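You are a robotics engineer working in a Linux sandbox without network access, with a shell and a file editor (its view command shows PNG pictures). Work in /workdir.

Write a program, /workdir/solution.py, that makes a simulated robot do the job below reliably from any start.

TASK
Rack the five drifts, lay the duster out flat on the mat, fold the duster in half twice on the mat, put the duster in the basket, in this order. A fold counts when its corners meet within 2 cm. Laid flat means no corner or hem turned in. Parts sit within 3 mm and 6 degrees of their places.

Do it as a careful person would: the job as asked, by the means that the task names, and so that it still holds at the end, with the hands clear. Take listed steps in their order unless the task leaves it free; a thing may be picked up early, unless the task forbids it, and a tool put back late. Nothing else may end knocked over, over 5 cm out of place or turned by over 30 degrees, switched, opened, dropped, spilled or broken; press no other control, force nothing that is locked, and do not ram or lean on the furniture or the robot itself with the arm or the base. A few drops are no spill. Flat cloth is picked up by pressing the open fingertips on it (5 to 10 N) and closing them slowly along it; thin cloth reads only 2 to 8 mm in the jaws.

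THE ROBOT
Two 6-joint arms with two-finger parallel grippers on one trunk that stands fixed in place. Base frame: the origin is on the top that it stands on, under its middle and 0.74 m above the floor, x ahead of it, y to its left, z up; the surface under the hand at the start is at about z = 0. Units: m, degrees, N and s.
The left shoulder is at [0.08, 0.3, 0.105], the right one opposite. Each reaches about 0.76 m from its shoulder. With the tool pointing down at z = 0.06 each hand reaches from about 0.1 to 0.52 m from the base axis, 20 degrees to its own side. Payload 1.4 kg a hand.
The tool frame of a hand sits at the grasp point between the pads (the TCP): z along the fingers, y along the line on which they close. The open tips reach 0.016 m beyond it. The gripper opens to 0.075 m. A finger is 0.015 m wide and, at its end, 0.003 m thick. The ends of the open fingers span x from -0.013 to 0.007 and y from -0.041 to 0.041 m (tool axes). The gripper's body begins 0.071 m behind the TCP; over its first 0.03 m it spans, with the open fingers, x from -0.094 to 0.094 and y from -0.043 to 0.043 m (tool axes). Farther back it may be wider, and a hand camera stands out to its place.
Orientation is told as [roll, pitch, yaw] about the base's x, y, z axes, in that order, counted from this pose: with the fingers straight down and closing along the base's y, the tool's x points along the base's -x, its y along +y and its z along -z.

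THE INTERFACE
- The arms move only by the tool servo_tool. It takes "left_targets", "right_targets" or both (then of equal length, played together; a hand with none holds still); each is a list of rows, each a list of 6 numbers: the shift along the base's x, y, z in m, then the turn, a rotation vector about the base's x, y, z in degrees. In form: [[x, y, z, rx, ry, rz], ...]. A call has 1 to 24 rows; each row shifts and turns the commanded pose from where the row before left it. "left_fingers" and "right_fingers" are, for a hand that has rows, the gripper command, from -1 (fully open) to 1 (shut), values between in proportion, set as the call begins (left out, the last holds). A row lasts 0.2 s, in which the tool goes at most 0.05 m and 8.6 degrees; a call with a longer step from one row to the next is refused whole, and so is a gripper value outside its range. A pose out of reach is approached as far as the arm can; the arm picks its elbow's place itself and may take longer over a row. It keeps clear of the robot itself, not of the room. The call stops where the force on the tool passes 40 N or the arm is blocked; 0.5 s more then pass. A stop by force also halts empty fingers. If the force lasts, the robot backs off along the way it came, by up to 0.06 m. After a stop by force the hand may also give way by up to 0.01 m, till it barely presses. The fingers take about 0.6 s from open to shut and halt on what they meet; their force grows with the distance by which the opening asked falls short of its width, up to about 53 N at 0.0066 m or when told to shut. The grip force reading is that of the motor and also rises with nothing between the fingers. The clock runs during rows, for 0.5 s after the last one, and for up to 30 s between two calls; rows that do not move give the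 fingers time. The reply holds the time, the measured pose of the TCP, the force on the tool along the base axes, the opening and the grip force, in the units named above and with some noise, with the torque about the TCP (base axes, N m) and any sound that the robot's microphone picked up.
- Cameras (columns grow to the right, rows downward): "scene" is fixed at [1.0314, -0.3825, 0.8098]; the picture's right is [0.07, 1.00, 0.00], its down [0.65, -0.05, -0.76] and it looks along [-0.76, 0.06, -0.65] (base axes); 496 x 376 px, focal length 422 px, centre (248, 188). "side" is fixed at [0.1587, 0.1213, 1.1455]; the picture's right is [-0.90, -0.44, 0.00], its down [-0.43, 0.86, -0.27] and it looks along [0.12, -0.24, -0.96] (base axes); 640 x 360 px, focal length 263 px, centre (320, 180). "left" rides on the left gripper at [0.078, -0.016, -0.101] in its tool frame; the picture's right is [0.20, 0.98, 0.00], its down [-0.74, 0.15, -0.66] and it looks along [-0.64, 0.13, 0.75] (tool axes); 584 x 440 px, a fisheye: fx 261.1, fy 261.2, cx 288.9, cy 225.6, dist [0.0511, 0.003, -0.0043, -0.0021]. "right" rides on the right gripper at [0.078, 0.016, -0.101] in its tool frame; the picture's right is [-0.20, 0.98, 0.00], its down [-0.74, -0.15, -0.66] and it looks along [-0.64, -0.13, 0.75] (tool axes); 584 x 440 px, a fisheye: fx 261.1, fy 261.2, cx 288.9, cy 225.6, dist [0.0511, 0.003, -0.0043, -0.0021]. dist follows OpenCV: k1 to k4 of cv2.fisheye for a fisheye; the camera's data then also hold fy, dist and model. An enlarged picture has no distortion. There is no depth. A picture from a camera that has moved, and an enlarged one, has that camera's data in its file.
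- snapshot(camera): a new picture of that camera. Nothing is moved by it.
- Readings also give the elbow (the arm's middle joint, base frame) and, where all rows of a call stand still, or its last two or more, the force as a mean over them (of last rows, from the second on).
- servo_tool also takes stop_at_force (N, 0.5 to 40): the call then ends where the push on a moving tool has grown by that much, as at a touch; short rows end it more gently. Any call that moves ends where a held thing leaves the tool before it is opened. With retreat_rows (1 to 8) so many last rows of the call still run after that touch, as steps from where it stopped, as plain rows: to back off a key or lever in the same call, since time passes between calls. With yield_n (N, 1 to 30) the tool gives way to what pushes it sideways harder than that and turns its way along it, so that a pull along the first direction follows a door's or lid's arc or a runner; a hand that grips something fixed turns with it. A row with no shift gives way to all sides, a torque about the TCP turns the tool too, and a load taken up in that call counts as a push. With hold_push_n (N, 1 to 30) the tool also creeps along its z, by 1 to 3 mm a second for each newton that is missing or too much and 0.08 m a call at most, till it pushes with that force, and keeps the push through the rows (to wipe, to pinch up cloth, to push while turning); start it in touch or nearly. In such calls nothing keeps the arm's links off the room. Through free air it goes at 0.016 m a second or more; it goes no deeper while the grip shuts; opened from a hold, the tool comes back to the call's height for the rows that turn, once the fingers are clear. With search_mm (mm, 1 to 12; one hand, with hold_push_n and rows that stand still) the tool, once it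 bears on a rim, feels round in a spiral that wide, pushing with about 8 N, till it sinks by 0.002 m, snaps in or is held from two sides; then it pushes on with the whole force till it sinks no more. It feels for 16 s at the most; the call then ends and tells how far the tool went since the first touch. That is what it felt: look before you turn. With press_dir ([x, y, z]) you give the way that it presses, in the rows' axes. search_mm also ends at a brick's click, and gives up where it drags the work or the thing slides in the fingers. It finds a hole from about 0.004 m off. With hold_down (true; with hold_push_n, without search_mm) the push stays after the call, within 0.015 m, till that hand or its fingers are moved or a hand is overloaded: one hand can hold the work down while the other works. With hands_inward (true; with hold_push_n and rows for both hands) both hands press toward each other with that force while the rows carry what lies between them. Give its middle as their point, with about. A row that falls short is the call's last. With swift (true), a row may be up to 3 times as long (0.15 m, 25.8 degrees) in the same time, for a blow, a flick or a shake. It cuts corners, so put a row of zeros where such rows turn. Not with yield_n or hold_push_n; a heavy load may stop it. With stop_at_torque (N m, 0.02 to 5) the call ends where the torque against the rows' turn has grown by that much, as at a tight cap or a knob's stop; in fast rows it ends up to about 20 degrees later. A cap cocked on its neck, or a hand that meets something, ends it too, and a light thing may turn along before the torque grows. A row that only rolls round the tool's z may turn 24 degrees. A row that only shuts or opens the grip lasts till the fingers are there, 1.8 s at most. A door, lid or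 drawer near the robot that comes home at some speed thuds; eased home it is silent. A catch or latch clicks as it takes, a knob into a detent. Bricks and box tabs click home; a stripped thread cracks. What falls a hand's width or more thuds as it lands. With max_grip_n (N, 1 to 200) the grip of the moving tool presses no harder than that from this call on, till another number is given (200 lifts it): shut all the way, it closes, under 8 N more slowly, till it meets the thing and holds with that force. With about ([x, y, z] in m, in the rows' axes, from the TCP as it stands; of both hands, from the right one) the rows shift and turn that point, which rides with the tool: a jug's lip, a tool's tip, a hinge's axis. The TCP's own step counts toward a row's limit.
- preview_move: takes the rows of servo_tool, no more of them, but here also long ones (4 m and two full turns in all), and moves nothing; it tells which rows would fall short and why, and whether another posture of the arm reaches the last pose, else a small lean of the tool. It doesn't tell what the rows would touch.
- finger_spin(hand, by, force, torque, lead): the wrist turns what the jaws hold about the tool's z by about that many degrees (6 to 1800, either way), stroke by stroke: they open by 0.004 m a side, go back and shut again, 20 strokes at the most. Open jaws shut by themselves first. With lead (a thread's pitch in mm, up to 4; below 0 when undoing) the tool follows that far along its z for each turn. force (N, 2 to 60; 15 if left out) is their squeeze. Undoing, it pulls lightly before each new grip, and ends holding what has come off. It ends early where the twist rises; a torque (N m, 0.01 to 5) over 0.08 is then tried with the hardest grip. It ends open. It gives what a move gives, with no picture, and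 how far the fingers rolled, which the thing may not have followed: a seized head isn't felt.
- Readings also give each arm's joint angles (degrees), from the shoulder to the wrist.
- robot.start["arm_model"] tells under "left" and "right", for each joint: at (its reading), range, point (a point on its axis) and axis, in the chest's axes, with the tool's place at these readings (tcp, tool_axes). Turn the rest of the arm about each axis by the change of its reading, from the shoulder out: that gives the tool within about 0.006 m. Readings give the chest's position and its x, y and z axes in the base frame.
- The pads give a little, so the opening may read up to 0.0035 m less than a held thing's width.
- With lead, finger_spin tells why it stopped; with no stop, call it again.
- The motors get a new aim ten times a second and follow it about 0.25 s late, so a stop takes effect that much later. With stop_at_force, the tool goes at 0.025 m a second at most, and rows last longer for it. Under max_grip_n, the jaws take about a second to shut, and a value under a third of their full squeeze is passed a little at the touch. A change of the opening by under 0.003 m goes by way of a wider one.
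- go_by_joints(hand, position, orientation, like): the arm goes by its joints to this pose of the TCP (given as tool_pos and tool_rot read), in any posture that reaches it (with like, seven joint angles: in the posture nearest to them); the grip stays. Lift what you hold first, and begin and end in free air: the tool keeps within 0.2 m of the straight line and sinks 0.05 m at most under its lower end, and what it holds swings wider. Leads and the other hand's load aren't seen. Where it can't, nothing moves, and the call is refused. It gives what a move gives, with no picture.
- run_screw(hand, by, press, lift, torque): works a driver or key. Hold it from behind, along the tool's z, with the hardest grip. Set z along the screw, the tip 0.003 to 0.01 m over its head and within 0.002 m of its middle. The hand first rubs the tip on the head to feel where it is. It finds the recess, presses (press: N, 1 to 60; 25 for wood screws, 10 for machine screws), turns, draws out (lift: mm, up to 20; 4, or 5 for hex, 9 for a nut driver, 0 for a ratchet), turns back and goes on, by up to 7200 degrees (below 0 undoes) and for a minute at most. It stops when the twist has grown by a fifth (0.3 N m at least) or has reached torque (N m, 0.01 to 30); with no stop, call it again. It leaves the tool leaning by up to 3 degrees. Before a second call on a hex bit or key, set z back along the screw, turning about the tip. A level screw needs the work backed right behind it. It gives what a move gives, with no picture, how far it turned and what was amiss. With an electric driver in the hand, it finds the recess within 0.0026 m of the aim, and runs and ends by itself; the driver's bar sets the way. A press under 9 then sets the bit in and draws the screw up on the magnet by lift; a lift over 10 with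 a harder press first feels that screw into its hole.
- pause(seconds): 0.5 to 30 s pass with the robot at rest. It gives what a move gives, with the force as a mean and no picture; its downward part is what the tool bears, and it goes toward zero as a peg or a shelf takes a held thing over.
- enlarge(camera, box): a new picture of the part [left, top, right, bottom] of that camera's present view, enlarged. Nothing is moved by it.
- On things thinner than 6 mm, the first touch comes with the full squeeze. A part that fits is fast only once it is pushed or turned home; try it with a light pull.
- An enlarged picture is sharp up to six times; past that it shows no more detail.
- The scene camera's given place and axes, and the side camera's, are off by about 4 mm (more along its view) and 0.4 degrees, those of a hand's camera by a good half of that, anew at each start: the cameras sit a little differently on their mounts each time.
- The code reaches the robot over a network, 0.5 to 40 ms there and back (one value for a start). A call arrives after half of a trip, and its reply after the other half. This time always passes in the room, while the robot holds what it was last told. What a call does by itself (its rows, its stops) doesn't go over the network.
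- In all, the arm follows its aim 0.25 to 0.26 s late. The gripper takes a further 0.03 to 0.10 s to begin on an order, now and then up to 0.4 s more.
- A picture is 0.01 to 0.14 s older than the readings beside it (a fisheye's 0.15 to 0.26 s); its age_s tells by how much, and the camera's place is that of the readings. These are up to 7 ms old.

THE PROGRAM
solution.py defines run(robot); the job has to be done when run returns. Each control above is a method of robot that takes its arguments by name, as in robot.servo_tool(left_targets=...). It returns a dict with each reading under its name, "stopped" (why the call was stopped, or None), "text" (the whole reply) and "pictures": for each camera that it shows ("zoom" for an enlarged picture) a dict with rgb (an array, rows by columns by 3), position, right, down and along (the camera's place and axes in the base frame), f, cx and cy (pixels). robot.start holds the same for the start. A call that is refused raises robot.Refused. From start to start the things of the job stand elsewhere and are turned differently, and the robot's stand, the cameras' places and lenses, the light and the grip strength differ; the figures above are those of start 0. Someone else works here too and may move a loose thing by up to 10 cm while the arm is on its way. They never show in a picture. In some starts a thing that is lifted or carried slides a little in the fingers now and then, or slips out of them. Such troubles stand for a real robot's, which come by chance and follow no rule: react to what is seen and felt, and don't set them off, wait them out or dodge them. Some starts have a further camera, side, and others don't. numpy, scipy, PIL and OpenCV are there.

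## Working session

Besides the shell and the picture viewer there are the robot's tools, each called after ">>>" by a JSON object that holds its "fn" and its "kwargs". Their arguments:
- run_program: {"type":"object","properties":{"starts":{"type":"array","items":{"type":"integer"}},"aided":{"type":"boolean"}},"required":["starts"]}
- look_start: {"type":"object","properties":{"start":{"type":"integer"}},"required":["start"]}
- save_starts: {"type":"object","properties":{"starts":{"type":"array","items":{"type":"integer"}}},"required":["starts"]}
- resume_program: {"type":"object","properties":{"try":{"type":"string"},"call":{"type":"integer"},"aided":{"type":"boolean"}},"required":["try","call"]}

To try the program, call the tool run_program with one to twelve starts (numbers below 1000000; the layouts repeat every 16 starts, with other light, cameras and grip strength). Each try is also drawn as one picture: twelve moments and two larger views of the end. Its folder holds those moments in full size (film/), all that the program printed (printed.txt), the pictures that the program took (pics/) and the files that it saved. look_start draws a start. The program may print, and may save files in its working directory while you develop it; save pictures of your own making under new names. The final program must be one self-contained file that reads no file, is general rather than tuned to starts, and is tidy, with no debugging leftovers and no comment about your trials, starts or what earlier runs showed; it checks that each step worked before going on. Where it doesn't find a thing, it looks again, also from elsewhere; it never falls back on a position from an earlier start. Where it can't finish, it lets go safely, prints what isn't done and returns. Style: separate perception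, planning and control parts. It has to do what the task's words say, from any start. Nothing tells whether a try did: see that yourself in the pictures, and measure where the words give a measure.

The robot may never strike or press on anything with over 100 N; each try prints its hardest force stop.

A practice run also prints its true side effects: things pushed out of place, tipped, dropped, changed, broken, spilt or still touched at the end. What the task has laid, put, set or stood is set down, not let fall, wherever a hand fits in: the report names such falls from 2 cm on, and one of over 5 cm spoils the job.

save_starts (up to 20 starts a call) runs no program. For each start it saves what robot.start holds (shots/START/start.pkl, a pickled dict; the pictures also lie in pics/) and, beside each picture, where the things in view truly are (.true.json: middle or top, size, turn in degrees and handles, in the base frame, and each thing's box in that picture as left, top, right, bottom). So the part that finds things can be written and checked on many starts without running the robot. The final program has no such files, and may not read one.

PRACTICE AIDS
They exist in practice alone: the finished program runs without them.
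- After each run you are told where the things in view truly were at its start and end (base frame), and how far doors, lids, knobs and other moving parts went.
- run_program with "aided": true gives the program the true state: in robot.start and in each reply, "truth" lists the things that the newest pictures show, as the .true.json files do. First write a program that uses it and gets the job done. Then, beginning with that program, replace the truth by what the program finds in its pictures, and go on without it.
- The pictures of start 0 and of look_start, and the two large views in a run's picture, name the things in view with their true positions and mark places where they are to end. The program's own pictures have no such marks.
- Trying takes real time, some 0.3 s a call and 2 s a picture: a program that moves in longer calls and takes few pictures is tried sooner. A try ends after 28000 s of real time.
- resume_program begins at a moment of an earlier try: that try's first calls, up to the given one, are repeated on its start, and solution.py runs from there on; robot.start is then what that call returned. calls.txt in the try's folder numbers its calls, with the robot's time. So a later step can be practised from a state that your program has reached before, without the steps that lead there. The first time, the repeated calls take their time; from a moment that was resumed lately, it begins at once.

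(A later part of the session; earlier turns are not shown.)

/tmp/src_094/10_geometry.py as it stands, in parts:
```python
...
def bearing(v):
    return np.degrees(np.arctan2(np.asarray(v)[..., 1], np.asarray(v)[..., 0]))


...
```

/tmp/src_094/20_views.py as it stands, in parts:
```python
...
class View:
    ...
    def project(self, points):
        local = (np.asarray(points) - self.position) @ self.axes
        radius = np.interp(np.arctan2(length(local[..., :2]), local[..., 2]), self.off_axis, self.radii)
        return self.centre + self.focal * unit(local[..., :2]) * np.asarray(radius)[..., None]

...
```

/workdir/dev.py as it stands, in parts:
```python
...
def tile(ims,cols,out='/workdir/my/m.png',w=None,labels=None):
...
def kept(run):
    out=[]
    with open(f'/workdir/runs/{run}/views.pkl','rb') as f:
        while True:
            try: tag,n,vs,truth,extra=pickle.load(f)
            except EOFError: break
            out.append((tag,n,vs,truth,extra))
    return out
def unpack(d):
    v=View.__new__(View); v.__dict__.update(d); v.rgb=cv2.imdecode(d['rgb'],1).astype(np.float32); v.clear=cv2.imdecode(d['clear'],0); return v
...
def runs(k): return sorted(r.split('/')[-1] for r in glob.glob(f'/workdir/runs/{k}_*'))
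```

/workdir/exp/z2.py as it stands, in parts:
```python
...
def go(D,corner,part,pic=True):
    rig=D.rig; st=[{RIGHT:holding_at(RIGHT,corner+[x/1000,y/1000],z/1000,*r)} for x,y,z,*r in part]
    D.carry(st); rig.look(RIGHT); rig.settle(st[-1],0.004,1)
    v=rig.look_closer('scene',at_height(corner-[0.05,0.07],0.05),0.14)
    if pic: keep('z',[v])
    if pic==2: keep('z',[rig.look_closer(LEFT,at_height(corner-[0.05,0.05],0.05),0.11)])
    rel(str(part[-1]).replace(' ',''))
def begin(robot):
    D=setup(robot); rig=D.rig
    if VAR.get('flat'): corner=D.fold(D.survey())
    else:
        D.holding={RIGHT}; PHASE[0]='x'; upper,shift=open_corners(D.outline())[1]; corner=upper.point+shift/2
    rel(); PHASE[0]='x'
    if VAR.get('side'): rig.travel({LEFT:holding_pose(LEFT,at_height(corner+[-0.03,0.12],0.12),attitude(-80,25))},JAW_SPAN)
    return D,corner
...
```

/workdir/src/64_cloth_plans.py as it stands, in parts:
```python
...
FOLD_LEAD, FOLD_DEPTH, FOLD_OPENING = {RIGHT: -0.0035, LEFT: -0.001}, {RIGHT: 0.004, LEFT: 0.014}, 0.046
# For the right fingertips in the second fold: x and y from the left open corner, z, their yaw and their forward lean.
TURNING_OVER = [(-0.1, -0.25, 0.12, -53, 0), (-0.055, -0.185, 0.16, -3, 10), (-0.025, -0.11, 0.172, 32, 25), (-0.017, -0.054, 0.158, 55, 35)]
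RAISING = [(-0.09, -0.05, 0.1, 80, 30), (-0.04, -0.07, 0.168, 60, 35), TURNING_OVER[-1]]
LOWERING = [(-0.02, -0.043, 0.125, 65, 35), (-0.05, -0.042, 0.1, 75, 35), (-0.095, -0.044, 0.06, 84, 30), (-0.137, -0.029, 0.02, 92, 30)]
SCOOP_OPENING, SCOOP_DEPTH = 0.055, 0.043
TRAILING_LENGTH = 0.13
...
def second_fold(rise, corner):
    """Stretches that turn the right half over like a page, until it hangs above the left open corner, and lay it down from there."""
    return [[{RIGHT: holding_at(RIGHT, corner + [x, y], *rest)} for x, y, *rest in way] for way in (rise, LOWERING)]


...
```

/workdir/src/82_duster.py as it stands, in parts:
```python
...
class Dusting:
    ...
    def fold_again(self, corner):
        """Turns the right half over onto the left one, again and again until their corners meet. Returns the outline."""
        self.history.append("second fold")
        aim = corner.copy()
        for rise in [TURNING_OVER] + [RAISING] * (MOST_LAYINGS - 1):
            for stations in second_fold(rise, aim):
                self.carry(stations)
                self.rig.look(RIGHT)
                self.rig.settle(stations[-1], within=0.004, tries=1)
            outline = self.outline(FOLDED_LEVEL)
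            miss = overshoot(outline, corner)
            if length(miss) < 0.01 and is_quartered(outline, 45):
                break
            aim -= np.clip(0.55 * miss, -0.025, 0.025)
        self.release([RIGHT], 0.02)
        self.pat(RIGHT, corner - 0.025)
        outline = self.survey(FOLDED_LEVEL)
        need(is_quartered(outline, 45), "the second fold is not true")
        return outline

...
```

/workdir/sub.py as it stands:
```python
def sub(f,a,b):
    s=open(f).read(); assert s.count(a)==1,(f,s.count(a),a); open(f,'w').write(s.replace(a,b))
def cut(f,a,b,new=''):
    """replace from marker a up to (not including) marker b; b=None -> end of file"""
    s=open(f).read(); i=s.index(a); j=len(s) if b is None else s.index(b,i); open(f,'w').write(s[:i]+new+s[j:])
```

>>> {"fn": "resume_program", "kwargs": {"try": "104_start122", "call": 465, "aided": true}}

```text
start 122: the program ran to its end; ended at 530 s after 27 calls; force stops 0; side effects: duster is still touched; picture: runs/109_start122/film.png
truly, at the start (base frame, m): red bearing drift middle [0.448, -0.59, 0.025], turned -13.0 degrees; purple bearing drift middle [0.331, -0.599, 0.025], turned 35.0 degrees; blue bearing drift middle [0.282, -0.725, 0.025], turned -172.0 degrees; green bearing drift middle [0.322, -0.54, 0.025], turned 99.0 degrees; orange bearing drift middle [0.421, -0.654, 0.025], turned 47.0 degrees; duster middle [0.21, -0.313, 0.023], its own corners [[0.149, -0.327, 0.005], [0.118, -0.255, 0.009], [0.226, -0.354, 0.048], [0.298, -0.379, 0.004]], 23% lying open; mat top [0.22, -0.3, 0.003], turned 90.0 degrees; cloth basket top [0.304, 0.116, 0.004], turned 77.0 degrees; basket middle [0.304, 0.116, 0.02], turned 77.0 degrees; clipboard middle [-0.105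, -0.72, 0.009], turned 176.0 degrees
truly, at the end (base frame, m): red bearing drift middle [0.227, -0.683, 0.033], turned -37.0 degrees; purple bearing drift middle [0.227, -0.635, 0.033], turned 20.0 degrees; blue bearing drift middle [0.227, -0.587, 0.033], turned -172.0 degrees; green bearing drift middle [0.175, -0.663, 0.033], turned 35.0 degrees; orange bearing drift middle [0.175, -0.607, 0.033], turned 17.0 degrees; duster middle [0.317, -0.193, 0.011], its own corners [[0.384, -0.122, 0.009], [0.38, -0.123, 0.007], [0.384, -0.129, 0.007], [0.387, -0.128, 0.004]], 23% lying open; mat top [0.22, -0.3, 0.003], turned 90.0 degrees; cloth basket top [0.304, 0.116, 0.004], turned 77.0 degrees; basket middle [0.304, 0.116, 0.02], turned 77.0 degrees
real 43 cpu 3
```

```bash
cd /workdir && ./var z2 "way=[(-110,-250,120,-53,0),([(-85,-185,150,-25,10),(-75,-110,155,-10,20),(-70,-54,143,-5,25),(-70,-35,130,0,25)],1),([(-76,-25,114,15,25)],1),([(-95,-25,95,40,25)],1),([(-120,-27,65,70,25)],1),([(-138,-28,20,92,30)],1)]"
```

```text
(no output)
```

>>> {"fn": "resume_program", "kwargs": {"try": "104_start122", "call": 465, "aided": true}}

```text
start 122: the program ran to its end; ended at 531 s after 27 calls; force stops 0; side effects: duster is still touched; picture: runs/110_start122/film.png
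truly, at the start (base frame, m): red bearing drift middle [0.448, -0.59, 0.025], turned -13.0 degrees; purple bearing drift middle [0.331, -0.599, 0.025], turned 35.0 degrees; blue bearing drift middle [0.282, -0.725, 0.025], turned -172.0 degrees; green bearing drift middle [0.322, -0.54, 0.025], turned 99.0 degrees; orange bearing drift middle [0.421, -0.654, 0.025], turned 47.0 degrees; duster middle [0.21, -0.313, 0.023], its own corners [[0.149, -0.327, 0.005], [0.118, -0.255, 0.009], [0.226, -0.354, 0.048], [0.298, -0.379, 0.004]], 23% lying open; mat top [0.22, -0.3, 0.003], turned 90.0 degrees; cloth basket top [0.304, 0.116, 0.004], turned 77.0 degrees; basket middle [0.304, 0.116, 0.02], turned 77.0 degrees; clipboard middle [-0.105, -0.72, 0.009], turned 176.0 degrees
truly, at the end (base frame, m): red bearing drift middle [0.227, -0.683, 0.033], turned -37.0 degrees; purple bearing drift middle [0.227, -0.635, 0.033], turned 20.0 degrees; blue bearing drift middle [0.227, -0.587, 0.033], turned -172.0 degrees; green bearing drift middle [0.175, -0.663, 0.033], turned 35.0 degrees; orange bearing drift middle [0.175, -0.607, 0.033], turned 17.0 degrees; duster middle [0.313, -0.194, 0.012], its own corners [[0.382, -0.158, 0.026], [0.374, -0.175, 0.008], [0.384, -0.132, 0.012], [0.387, -0.131, 0.004]], 21% lying open; mat top [0.22, -0.3, 0.003], turned 90.0 degrees; cloth basket top [0.304, 0.116, 0.004], turned 77.0 degrees; basket middle [0.304, 0.116, 0.02], turned 77.0 degrees
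real 40 cpu 3
```

```bash
cd /workdir && X="-e OPEN" ./shown 2 5 300
```

```text
109_start122
[512s #6] SAY  C[7,-314,8] D[6,-314,15] max 315
[517s #10] SAY (-100,-250,120,-53,0) C[-66,-294,4] D[-66,-294,6] max 300
[522s #14] SAY (-42,-35,140,15,25) C[31,-39,13] D[24,-34,9] max 50
[525s #18] SAY (-50,-27,126,25,25) C[15,-6,6] D[15,-6,4] max 20
[526s #21] SAY (-75,-26,110,45,25) C[13,-2,4] D[10,-3,4] max 17
[528s #24] SAY (-110,-27,75,70,25) C[1,4,8] D[-2,3,7] max 7
[530s #27] SAY (-138,-28,20,92,30) C[-4,6,9] D[-8,5,7] max 9
110_start122
[512s #6] SAY  C[7,-314,8] D[6,-314,15] max 315
[517s #10] SAY (-110,-250,120,-53,0) C[-77,-292,4] D[-76,-292,13] A[-1,-4,4] B[-4,-5,12] max 299
[522s #14] SAY (-70,-35,130,0,25) C[14,-102,23] D[-12,-98,25] A[-1,-4,4] B[-4,-5,12] max 101
[525s #18] SAY (-76,-25,114,15,25) C[14,-68,10] D[-10,-70,8] A[-1,-4,4] B[-4,-5,12] max 68
[527s #21] SAY (-95,-25,95,40,25) C[10,-60,15] D[-11,-68,8] A[-1,-4,4] B[-4,-5,12] max 66
[529s #24] SAY (-120,-27,65,70,25) C[3,-44,20] D[-11,-57,8] A[-1,-4,4] B[-4,-5,12] max 55
[531s #27] SAY (-138,-28,20,92,30) C[-6,-30,26] D[-14,-47,8] A[-1,-4,4] B[-4,-5,12] max 46
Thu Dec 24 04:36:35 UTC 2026
```

View /workdir/my/m.png

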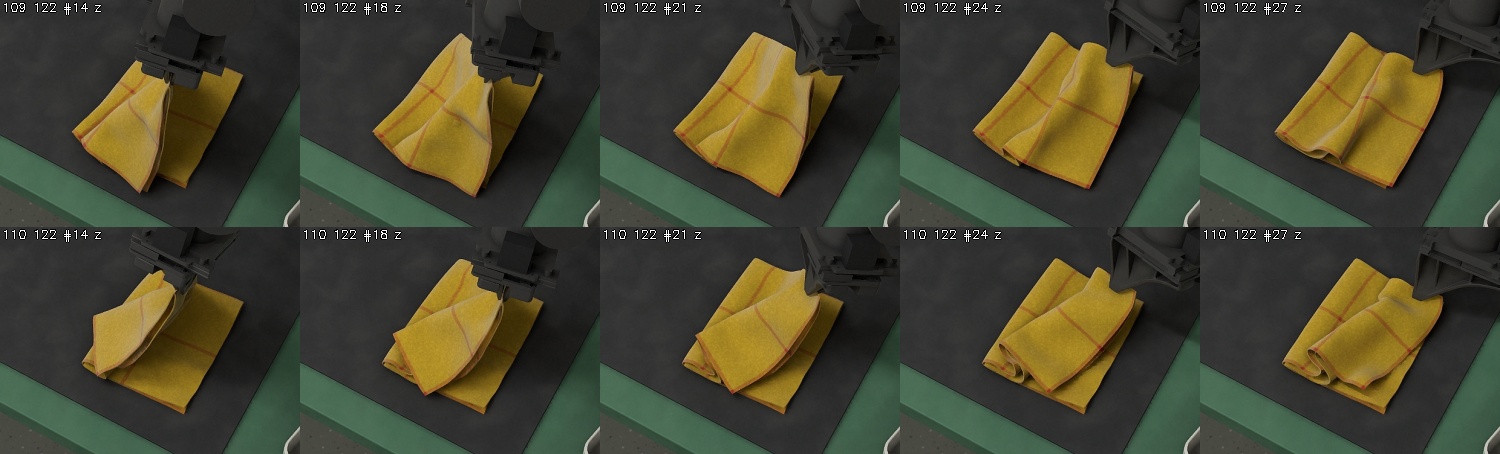

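```bash
cd /workdir; ./var z2 "way=[(-110,-250,90,-53,0),([(-85,-200,125,-20,10),(-70,-150,135,10,20)],1),([(-55,-100,145,25,25,20)],1),([(-50,-60,140,30,30,30)],1),([(-55,-45,122,35,30,35)],1),([(-80,-45,100,50,30,50)],1),([(-110,-42,68,70,25,60)],1),([(-138,-32,20,92,30,20)],1)]"
```

```text
(no output)
```

>>> {"fn": "resume_program", "kwargs": {"try": "104_start122", "call": 465, "aided": true}}

```text
start 122: the program ran to its end; ended at 533 s after 33 calls; force stops 0; side effects: duster is still touched; picture: runs/111_start122/film.png
truly, at the start (base frame, m): red bearing drift middle [0.448, -0.59, 0.025], turned -13.0 degrees; purple bearing drift middle [0.331, -0.599, 0.025], turned 35.0 degrees; blue bearing drift middle [0.282, -0.725, 0.025], turned -172.0 degrees; green bearing drift middle [0.322, -0.54, 0.025], turned 99.0 degrees; orange bearing drift middle [0.421, -0.654, 0.025], turned 47.0 degrees; duster middle [0.21, -0.313, 0.023], its own corners [[0.149, -0.327, 0.005], [0.118, -0.255, 0.009], [0.226, -0.354, 0.048], [0.298, -0.379, 0.004]], 23% lying open; mat top [0.22, -0.3, 0.003], turned 90.0 degrees; cloth basket top [0.304, 0.116, 0.004], turned 77.0 degrees; basket middle [0.304, 0.116, 0.02], turned 77.0 degrees; clipboard middle [-0.105, -0.72, 0.009], turned 176.0 degrees
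truly, at the end (base frame, m): red bearing drift middle [0.227, -0.683, 0.033], turned -37.0 degrees; purple bearing drift middle [0.227, -0.635, 0.033], turned 20.0 degrees; blue bearing drift middle [0.227, -0.587, 0.033], turned -172.0 degrees; green bearing drift middle [0.175, -0.663, 0.033], turned 35.0 degrees; orange bearing drift middle [0.175, -0.607, 0.033], turned 17.0 degrees; duster middle [0.312, -0.202, 0.008], its own corners [[0.37, -0.117, 0.009], [0.353, -0.134, 0.007], [0.384, -0.13, 0.011], [0.387, -0.128, 0.004]], 26% lying open; mat top [0.22, -0.3, 0.003], turned 90.0 degrees; cloth basket top [0.304, 0.116, 0.004], turned 77.0 degrees; basket middle [0.304, 0.116, 0.02], turned 77.0 degrees
real 46 cpu 3
```

```bash
cd /workdir && ./var z2 "way=[(-110,-250,90,-53,0),([(-60,-215,135,-25,10),(-25,-165,155,5,15)],1),([(-10,-110,160,25,15,20)],1),([(-10,-60,155,35,15,30)],1),([(-20,-40,135,40,15,35)],1),([(-60,-40,118,50,20,50)],1),([(-105,-40,80,70,25,60)],1),([(-138,-32,20,92,30,20)],1)]"
```

```text
(no output)
```

>>> {"fn": "resume_program", "kwargs": {"try": "104_start122", "call": 465, "aided": true}}

```text
start 122: the program ran to its end; ended at 532 s after 33 calls; force stops 0; side effects: duster is still touched; picture: runs/112_start122/film.png
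truly, at the start (base frame, m): red bearing drift middle [0.448, -0.59, 0.025], turned -13.0 degrees; purple bearing drift middle [0.331, -0.599, 0.025], turned 35.0 degrees; blue bearing drift middle [0.282, -0.725, 0.025], turned -172.0 degrees; green bearing drift middle [0.322, -0.54, 0.025], turned 99.0 degrees; orange bearing drift middle [0.421, -0.654, 0.025], turned 47.0 degrees; duster middle [0.21, -0.313, 0.023], its own corners [[0.149, -0.327, 0.005], [0.118, -0.255, 0.009], [0.226, -0.354, 0.048], [0.298, -0.379, 0.004]], 23% lying open; mat top [0.22, -0.3, 0.003], turned 90.0 degrees; cloth basket top [0.304, 0.116, 0.004], turned 77.0 degrees; basket middle [0.304, 0.116, 0.02], turned 77.0 degrees; clipboard middle [-0.105, -0.72, 0.009], turned 176.0 degrees
truly, at the end (base frame, m): red bearing drift middle [0.227, -0.683, 0.033], turned -37.0 degrees; purple bearing drift middle [0.227, -0.635, 0.033], turned 20.0 degrees; blue bearing drift middle [0.227, -0.587, 0.033], turned -172.0 degrees; green bearing drift middle [0.175, -0.663, 0.033], turned 35.0 degrees; orange bearing drift middle [0.175, -0.607, 0.033], turned 17.0 degrees; duster middle [0.313, -0.201, 0.008], its own corners [[0.379, -0.118, 0.007], [0.368, -0.112, 0.004], [0.384, -0.13, 0.007], [0.387, -0.128, 0.004]], 26% lying open; mat top [0.22, -0.3, 0.003], turned 90.0 degrees; cloth basket top [0.304, 0.116, 0.004], turned 77.0 degrees; basket middle [0.304, 0.116, 0.02], turned 77.0 degrees
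real 43 cpu 3
```

```bash
cd /workdir && X="-e OPEN" ./shown 2 7 220
```

```text
111_start122
[512s #6] SAY  C[7,-314,8] D[6,-314,15] max 315
[517s #10] SAY (-110,-250,90,-53,0) C[-37,-300,7] D[-45,-292,6] max 301
[522s #14] SAY (-70,-150,135,10,20) C[11,-174,17] D[-13,-186,13] max 186
[523s #17] SAY (-55,-100,145,25,25,20) C[24,-96,24] D[-2,-94,17] max 99
[525s #20] SAY (-50,-60,140,30,30,30) C[17,-13,24] D[-12,-19,16] max 30
[526s #23] SAY (-55,-45,122,35,30,35) C[28,-11,11] D[-9,-16,11] max 37
[528s #26] SAY (-80,-45,100,50,30,50) C[21,-8,5] D[-10,-16,9] max 33
[530s #29] SAY (-110,-42,68,70,25,60) C[8,-4,7] D[-12,-16,7] max 23
[533s #33] SAY (-138,-32,20,92,30,20) C[-18,10,9] D[-35,-7,7] max 35
112_start122
[512s #6] SAY  C[7,-314,8] D[6,-314,15] max 315
[517s #10] SAY (-110,-250,90,-53,0) C[-37,-300,7] D[-45,-290,6] max 300
[521s #14] SAY (-25,-165,155,5,15) C[45,-147,25] D[41,-140,25] max 154
[523s #17] SAY (-10,-110,160,25,15,20) C[56,-81,31] D[48,-78,29] max 102
[525s #20] SAY (-10,-60,155,35,15,30) C[41,-13,26] D[37,-15,24] max 49
[526s #23] SAY (-20,-40,135,40,15,35) C[27,-8,6] D[3,2,4] max 32
[528s #26] SAY (-60,-40,118,50,20,50) C[23,-8,4] D[3,2,4] max 28
[529s #29] SAY (-105,-40,80,70,25,60) C[12,-7,4] D[-2,3,7] max 16
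[532s #33] SAY (-138,-32,20,92,30,20) C[-9,10,7] D[-20,16,4] max 25
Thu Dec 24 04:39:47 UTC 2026
```

View /workdir/my/m.png

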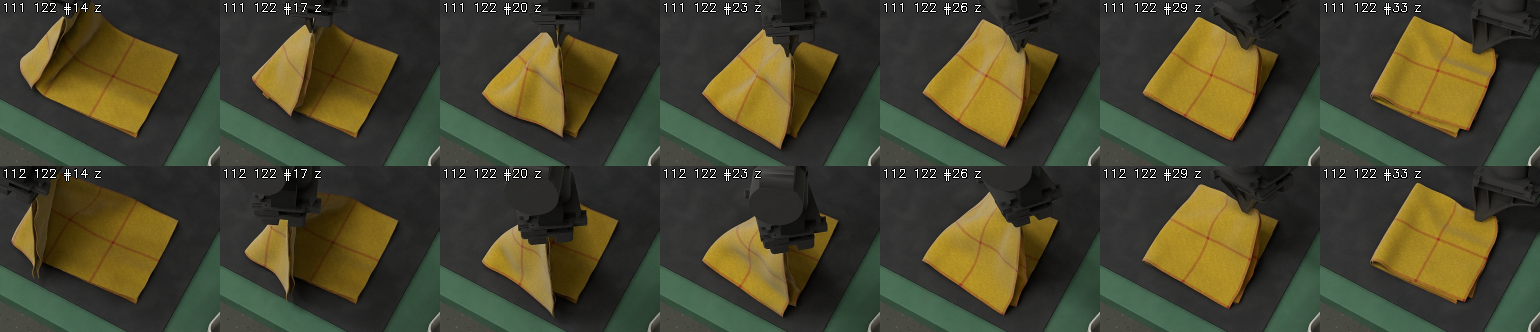

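```bash
cd /workdir && python3 - <<'E'
from dev import *
I=[];L=[]
for run,ns in (('106',(18,)),('109',(27,)),('111',(29,33)),('112',(29,33))):
    for tag,n,vs,tr,ex in kept(runs(run)[0]):
        if n in ns and tag=='z':
            v=unpack(vs[0]); im=np.ascontiguousarray(v.rgb*1.3)
            H={'10618':(.238,-.1185,.019),'10927':(.3855-.138,-.119-.028,.02),'11129':(.3855-.11,-.119-.042,.068),'11133':(.3855-.138,-.119-.032,.02),'11229':(.3855-.105,-.119-.04,.08),'11233':(.3855-.138,-.119-.032,.02)}[run+str(n)]
            cv2.circle(im,tuple(v.project(np.array(H)).astype(int).tolist()),3,(0,255,255),-1)
            for c in tr['duster']['own_corners']: cv2.circle(im,tuple(v.project(np.array(c)+[-0.001,0.01,0]).astype(int).tolist()),2,(255,0,255),-1)
            I.append(im); L.append(run+' '+str(n))
tile(I,3,w=500,labels=L)
E
```

```text
(no output)
```

View /workdir/my/m.png

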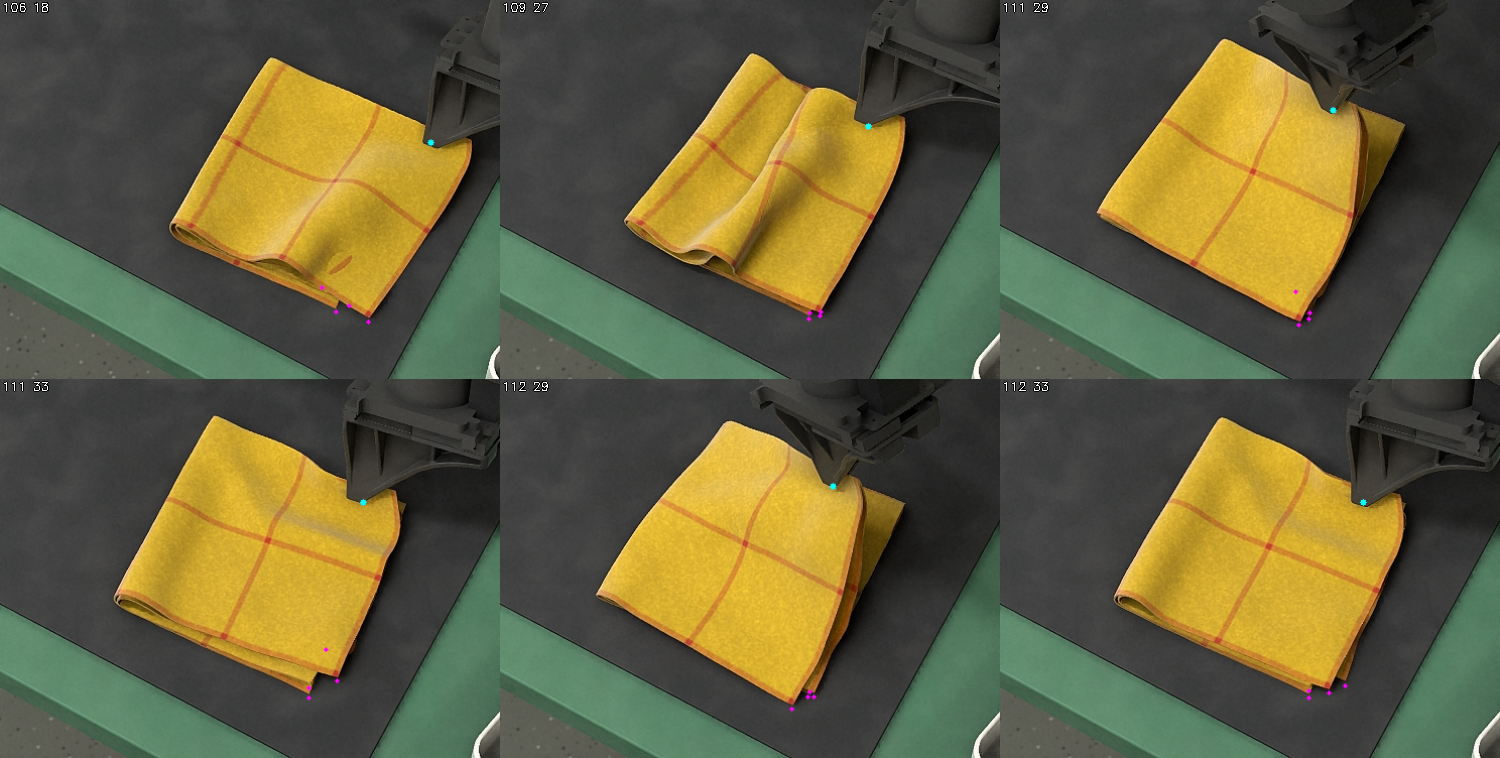

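```bash
cd /workdir && cat > exp/z3.py <<'E'
VAR=dict()
def main(robot):
    D,corner=begin(robot); go(D,corner,[(-110,-250,90,-53,0)],0)
    first=VAR.get('first',[(-60,-215,135,-25,10),(-25,-165,155,5,15),(-10,-110,160,25,15,20)])
    for k,(peak,land) in enumerate(VAR['tries']):
        up=first if k==0 else VAR.get('again',[(-95,-60,75,65,25,60),(-50,-110,130,30,15,30),(-25,-160,150,5,15)])+first[2:]
        go(D,corner,up+[peak],0); go(D,corner,[land],1)
        down=VAR.get('down',[(-60,-42,115,48,20,50),(-100,-40,78,70,25,60),(-124,-35,18,90,30,30)]); go(D,corner,down,1)
E
./var z3 "tries=[((-10,-60,155,35,15,30),(-12,-50,133,32,15,30))]*2+[((-10,-60,155,25,15,30),(-12,-45,133,25,15,30)),((-25,-60,155,20,15,30),(-28,-40,130,22,15,30))]" z2
```

```text
(no output)
```

>>> {"fn": "resume_program", "kwargs": {"try": "104_start122", "call": 465, "aided": true}}

```text
start 122: the program ran to its end; ended at 565 s after 55 calls; force stops 0; side effects: duster is still touched; picture: runs/113_start122/film.png
truly, at the start (base frame, m): red bearing drift middle [0.448, -0.59, 0.025], turned -13.0 degrees; purple bearing drift middle [0.331, -0.599, 0.025], turned 35.0 degrees; blue bearing drift middle [0.282, -0.725, 0.025], turned -172.0 degrees; green bearing drift middle [0.322, -0.54, 0.025], turned 99.0 degrees; orange bearing drift middle [0.421, -0.654, 0.025], turned 47.0 degrees; duster middle [0.21, -0.313, 0.023], its own corners [[0.149, -0.327, 0.005], [0.118, -0.255, 0.009], [0.226, -0.354, 0.048], [0.298, -0.379, 0.004]], 23% lying open; mat top [0.22, -0.3, 0.003], turned 90.0 degrees; cloth basket top [0.304, 0.116, 0.004], turned 77.0 degrees; basket middle [0.304, 0.116, 0.02], turned 77.0 degrees; clipboard middle [-0.105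, -0.72, 0.009], turned 176.0 degrees
truly, at the end (base frame, m): red bearing drift middle [0.227, -0.683, 0.033], turned -37.0 degrees; purple bearing drift middle [0.227, -0.635, 0.033], turned 20.0 degrees; blue bearing drift middle [0.227, -0.587, 0.033], turned -172.0 degrees; green bearing drift middle [0.175, -0.663, 0.033], turned 35.0 degrees; orange bearing drift middle [0.175, -0.607, 0.033], turned 17.0 degrees; duster middle [0.317, -0.204, 0.008], its own corners [[0.392, -0.129, 0.007], [0.382, -0.124, 0.008], [0.383, -0.13, 0.008], [0.387, -0.128, 0.004]], 26% lying open; mat top [0.22, -0.3, 0.003], turned 90.0 degrees; cloth basket top [0.304, 0.116, 0.004], turned 77.0 degrees; basket middle [0.304, 0.116, 0.02], turned 77.0 degrees
real 95 cpu 4
```

```bash
cd /workdir && X="-e OPEN" ./shown 1 8 190
```

```text
113_start122
[512s #6] SAY  C[7,-314,8] D[6,-314,15] max 315
[517s #10] SAY (-110,-250,90,-53,0) C[-36,-298,8] D[-44,-292,6] max 299
[523s #14] SAY (-10,-60,155,35,15,30) C[49,-23,25] D[28,-8,24] max 59
[525s #18] SAY (-12,-50,133,32,15,30) C[34,-10,7] D[11,1,4] max 39
[528s #21] SAY (-124,-35,18,90,30,30) C[6,-6,8] D[-6,4,8] max 14
[534s #25] SAY (-10,-60,155,35,15,30) C[58,-23,34] D[47,-23,29] A[-1,-1,4] B[-5,-3,11] max 70
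[537s #29] SAY (-12,-50,133,32,15,30) C[26,-7,7] D[5,2,7] A[-1,-1,4] B[-5,-3,11] max 32
[540s #32] SAY (-124,-35,18,90,30,30) C[8,-6,7] D[-6,3,8] max 15
[546s #36] SAY (-10,-60,155,25,15,30) C[53,-26,29] D[43,-19,27] A[-1,-1,4] B[-5,-3,11] max 65
[549s #40] SAY (-12,-45,133,25,15,30) C[28,-6,5] D[12,4,4] A[-1,-1,4] B[-5,-3,11] max 34
[553s #44] SAY (-124,-35,18,90,30,30) C[7,-4,9] D[-3,3,9] A[-1,-1,4] B[-5,-2,7] max 11
[560s #48] SAY (-25,-60,155,20,15,30) C[41,-36,29] D[31,-24,28] A[-1,-1,4] B[-5,-3,11] max 60
[561s #51] SAY (-28,-40,130,22,15,30) C[27,-8,5] D[4,1,4] A[-1,-1,4] B[-5,-3,8] max 33
[565s #55] SAY (-124,-35,18,90,30,30) C[5,-2,7] D[-6,4,8] A[-1,-1,4] B[-5,-3,8] max 11
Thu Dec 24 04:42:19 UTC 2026
```

View /workdir/my/m.png

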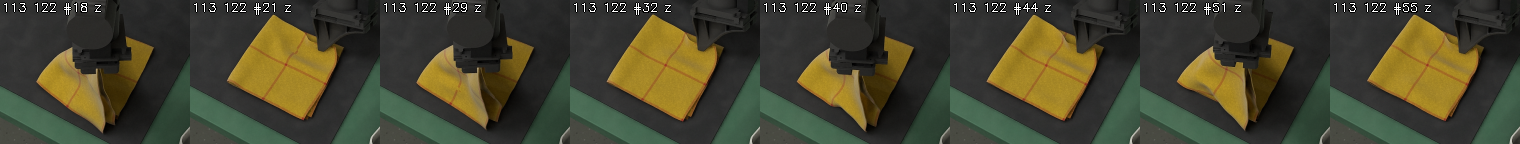

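```bash
cd /workdir; python3 - <<'E'
from sub import *
cut('src/64_cloth_plans.py','# For the right fingertips in the second fold','SCOOP_OPENING, SCOOP','''# For the right fingertips in the second fold: x and y from the left open corner, z, their yaw, their lean and its bearing.
TURNING_OVER = [(-0.11, -0.25, 0.09, -53, 0, 0), (-0.06, -0.215, 0.135, -25, 10, 0)]
TURNING_BACK = [(-0.095, -0.06, 0.075, 65, 25, 60), (-0.05, -0.11, 0.13, 30, 15, 30)]
OVERHEAD = [(-0.025, -0.163, 0.153, 5, 15, 0), (-0.012, -0.11, 0.16, 22, 15, 20), (-0.015, -0.06, 0.155, 24, 15, 30)]
LANDING = [(-0.017, -0.044, 0.132, 24, 15, 30)]
LOWERING = [(-0.06, -0.042, 0.115, 48, 20, 50), (-0.1, -0.04, 0.078, 70, 25, 60), (-0.124, -0.035, 0.018, 90, 30, 30)]
''')
sub('src/64_cloth_plans.py','for way in (rise, LOWERING)]','for way in (rise + OVERHEAD, LANDING, LOWERING)]')
sub('src/82_duster.py','[RAISING]','[TURNING_BACK]')
sub('src/82_duster.py','corner - 0.025','corner - 0.018')
E
./mk r0 g0 k0 w0 t1
```

```text
(no output)
```

>>> {"fn": "resume_program", "kwargs": {"try": "096_start122", "call": 414, "aided": true}}

```text
start 122: the program ran to its end; ended at 599 s after 103 calls; force stops 0; side effects: none; picture: runs/114_start122/film.png
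truly, at the start (base frame, m): red bearing drift middle [0.448, -0.59, 0.025], turned -13.0 degrees; purple bearing drift middle [0.331, -0.599, 0.025], turned 35.0 degrees; blue bearing drift middle [0.282, -0.725, 0.025], turned -172.0 degrees; green bearing drift middle [0.322, -0.54, 0.025], turned 99.0 degrees; orange bearing drift middle [0.421, -0.654, 0.025], turned 47.0 degrees; duster middle [0.21, -0.313, 0.023], its own corners [[0.149, -0.327, 0.005], [0.118, -0.255, 0.009], [0.226, -0.354, 0.048], [0.298, -0.379, 0.004]], 23% lying open; mat top [0.22, -0.3, 0.003], turned 90.0 degrees; cloth basket top [0.304, 0.116, 0.004], turned 77.0 degrees; basket middle [0.304, 0.116, 0.02], turned 77.0 degrees; clipboard middle [-0.105, -0.72, 0.009], turned 176.0 degrees
truly, at the end (base frame, m): red bearing drift middle [0.227, -0.683, 0.033], turned -37.0 degrees; purple bearing drift middle [0.227, -0.635, 0.033], turned 20.0 degrees; blue bearing drift middle [0.227, -0.587, 0.033], turned -172.0 degrees; green bearing drift middle [0.175, -0.663, 0.033], turned 35.0 degrees; orange bearing drift middle [0.175, -0.607, 0.033], turned 17.0 degrees; duster middle [0.291, 0.114, 0.014], its own corners [[0.339, 0.044, 0.005], [0.313, 0.037, 0.005], [0.318, 0.009, 0.005], [0.31, 0.015, 0.011]], 19% lying open; mat top [0.22, -0.3, 0.003], turned 90.0 degrees; cloth basket top [0.304, 0.116, 0.004], turned 77.0 degrees; basket middle [0.304, 0.116, 0.02], turned 77.0 degrees
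CRASH Mishap('it does not lie folded in the basket') [('g', 2280), ('g', 2329), ('stow', 2205), ('need', 1787)]
real 214 cpu 12
```

```bash
cd /workdir && ./folds 1 5 300
```

```text
114_start122
[482s #20]   SAY line [314.1,-169.4,9.3] x offset 0.0
[482s #22]   SAY line [299.1,-424.2,5.1] x offset 0.5
[508s #34]   OPEN 0 [0.0,-4.5] true [1.0,-5.0,-12.0] upper err [-0.6,9.1]
[508s #34]   OPEN 1 [1.5,-4.5] true [4.0,-2.0,-8.0] upper err [-1.4,9.8]
[520s #44]   OVER [1.0,-5.4] crease 3.1 [[5,-10,4],[1,-8,9],[0,-7,10],[6,-13,11]] max 9 xy 8
[520s #44]   QUART True 6 [162.0,162.0] 0.252 [[2,-1,4],[-2,2,9],[-3,3,10],[3,-4,11]] max 9 xy 8
[525s #47] PATTED before [[2,-1,4],[-2,2,8],[-3,3,10],[3,-4,11]] max 9 xy 8
[541s #61]   QUART True 4 [162.0,162.0] 0.269 [[2,-1,4],[-2,2,8],[-3,3,9],[3,-4,11]] max 9 xy 8
[564s #74] SCOOPED [[10,0,4],[-4,5,10],[3,3,10],[-10,-7,15]] max 24 xy 21
[579s #83] PATTED before [[11,13,5],[-16,7,5],[3,-16,5],[3,-5,16]] max 30 xy 30
[596s #98] BASKET [[19,18,5],[-7,11,5],[-2,-17,5],[-10,-11,11]] max 41 xy 41
[598s #100]   QUART False 57 [150.5,177.8] 0.188 [[19,18,5],[-7,11,5],[-2,-17,5],[-10,-11,11]] max 41 xy 41
[598s #101]   QUART False 71 [126.0,210.2] 0.192 [[19,18,5],[-7,11,5],[-2,-17,5],[-10,-11,11]] max 41 xy 41
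[598s #103] SAY CRASH Mishap('it does not lie folded in the basket') [('g',2280),('g',2329),('stow',2205),('need',1787)]
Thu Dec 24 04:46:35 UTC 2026
```

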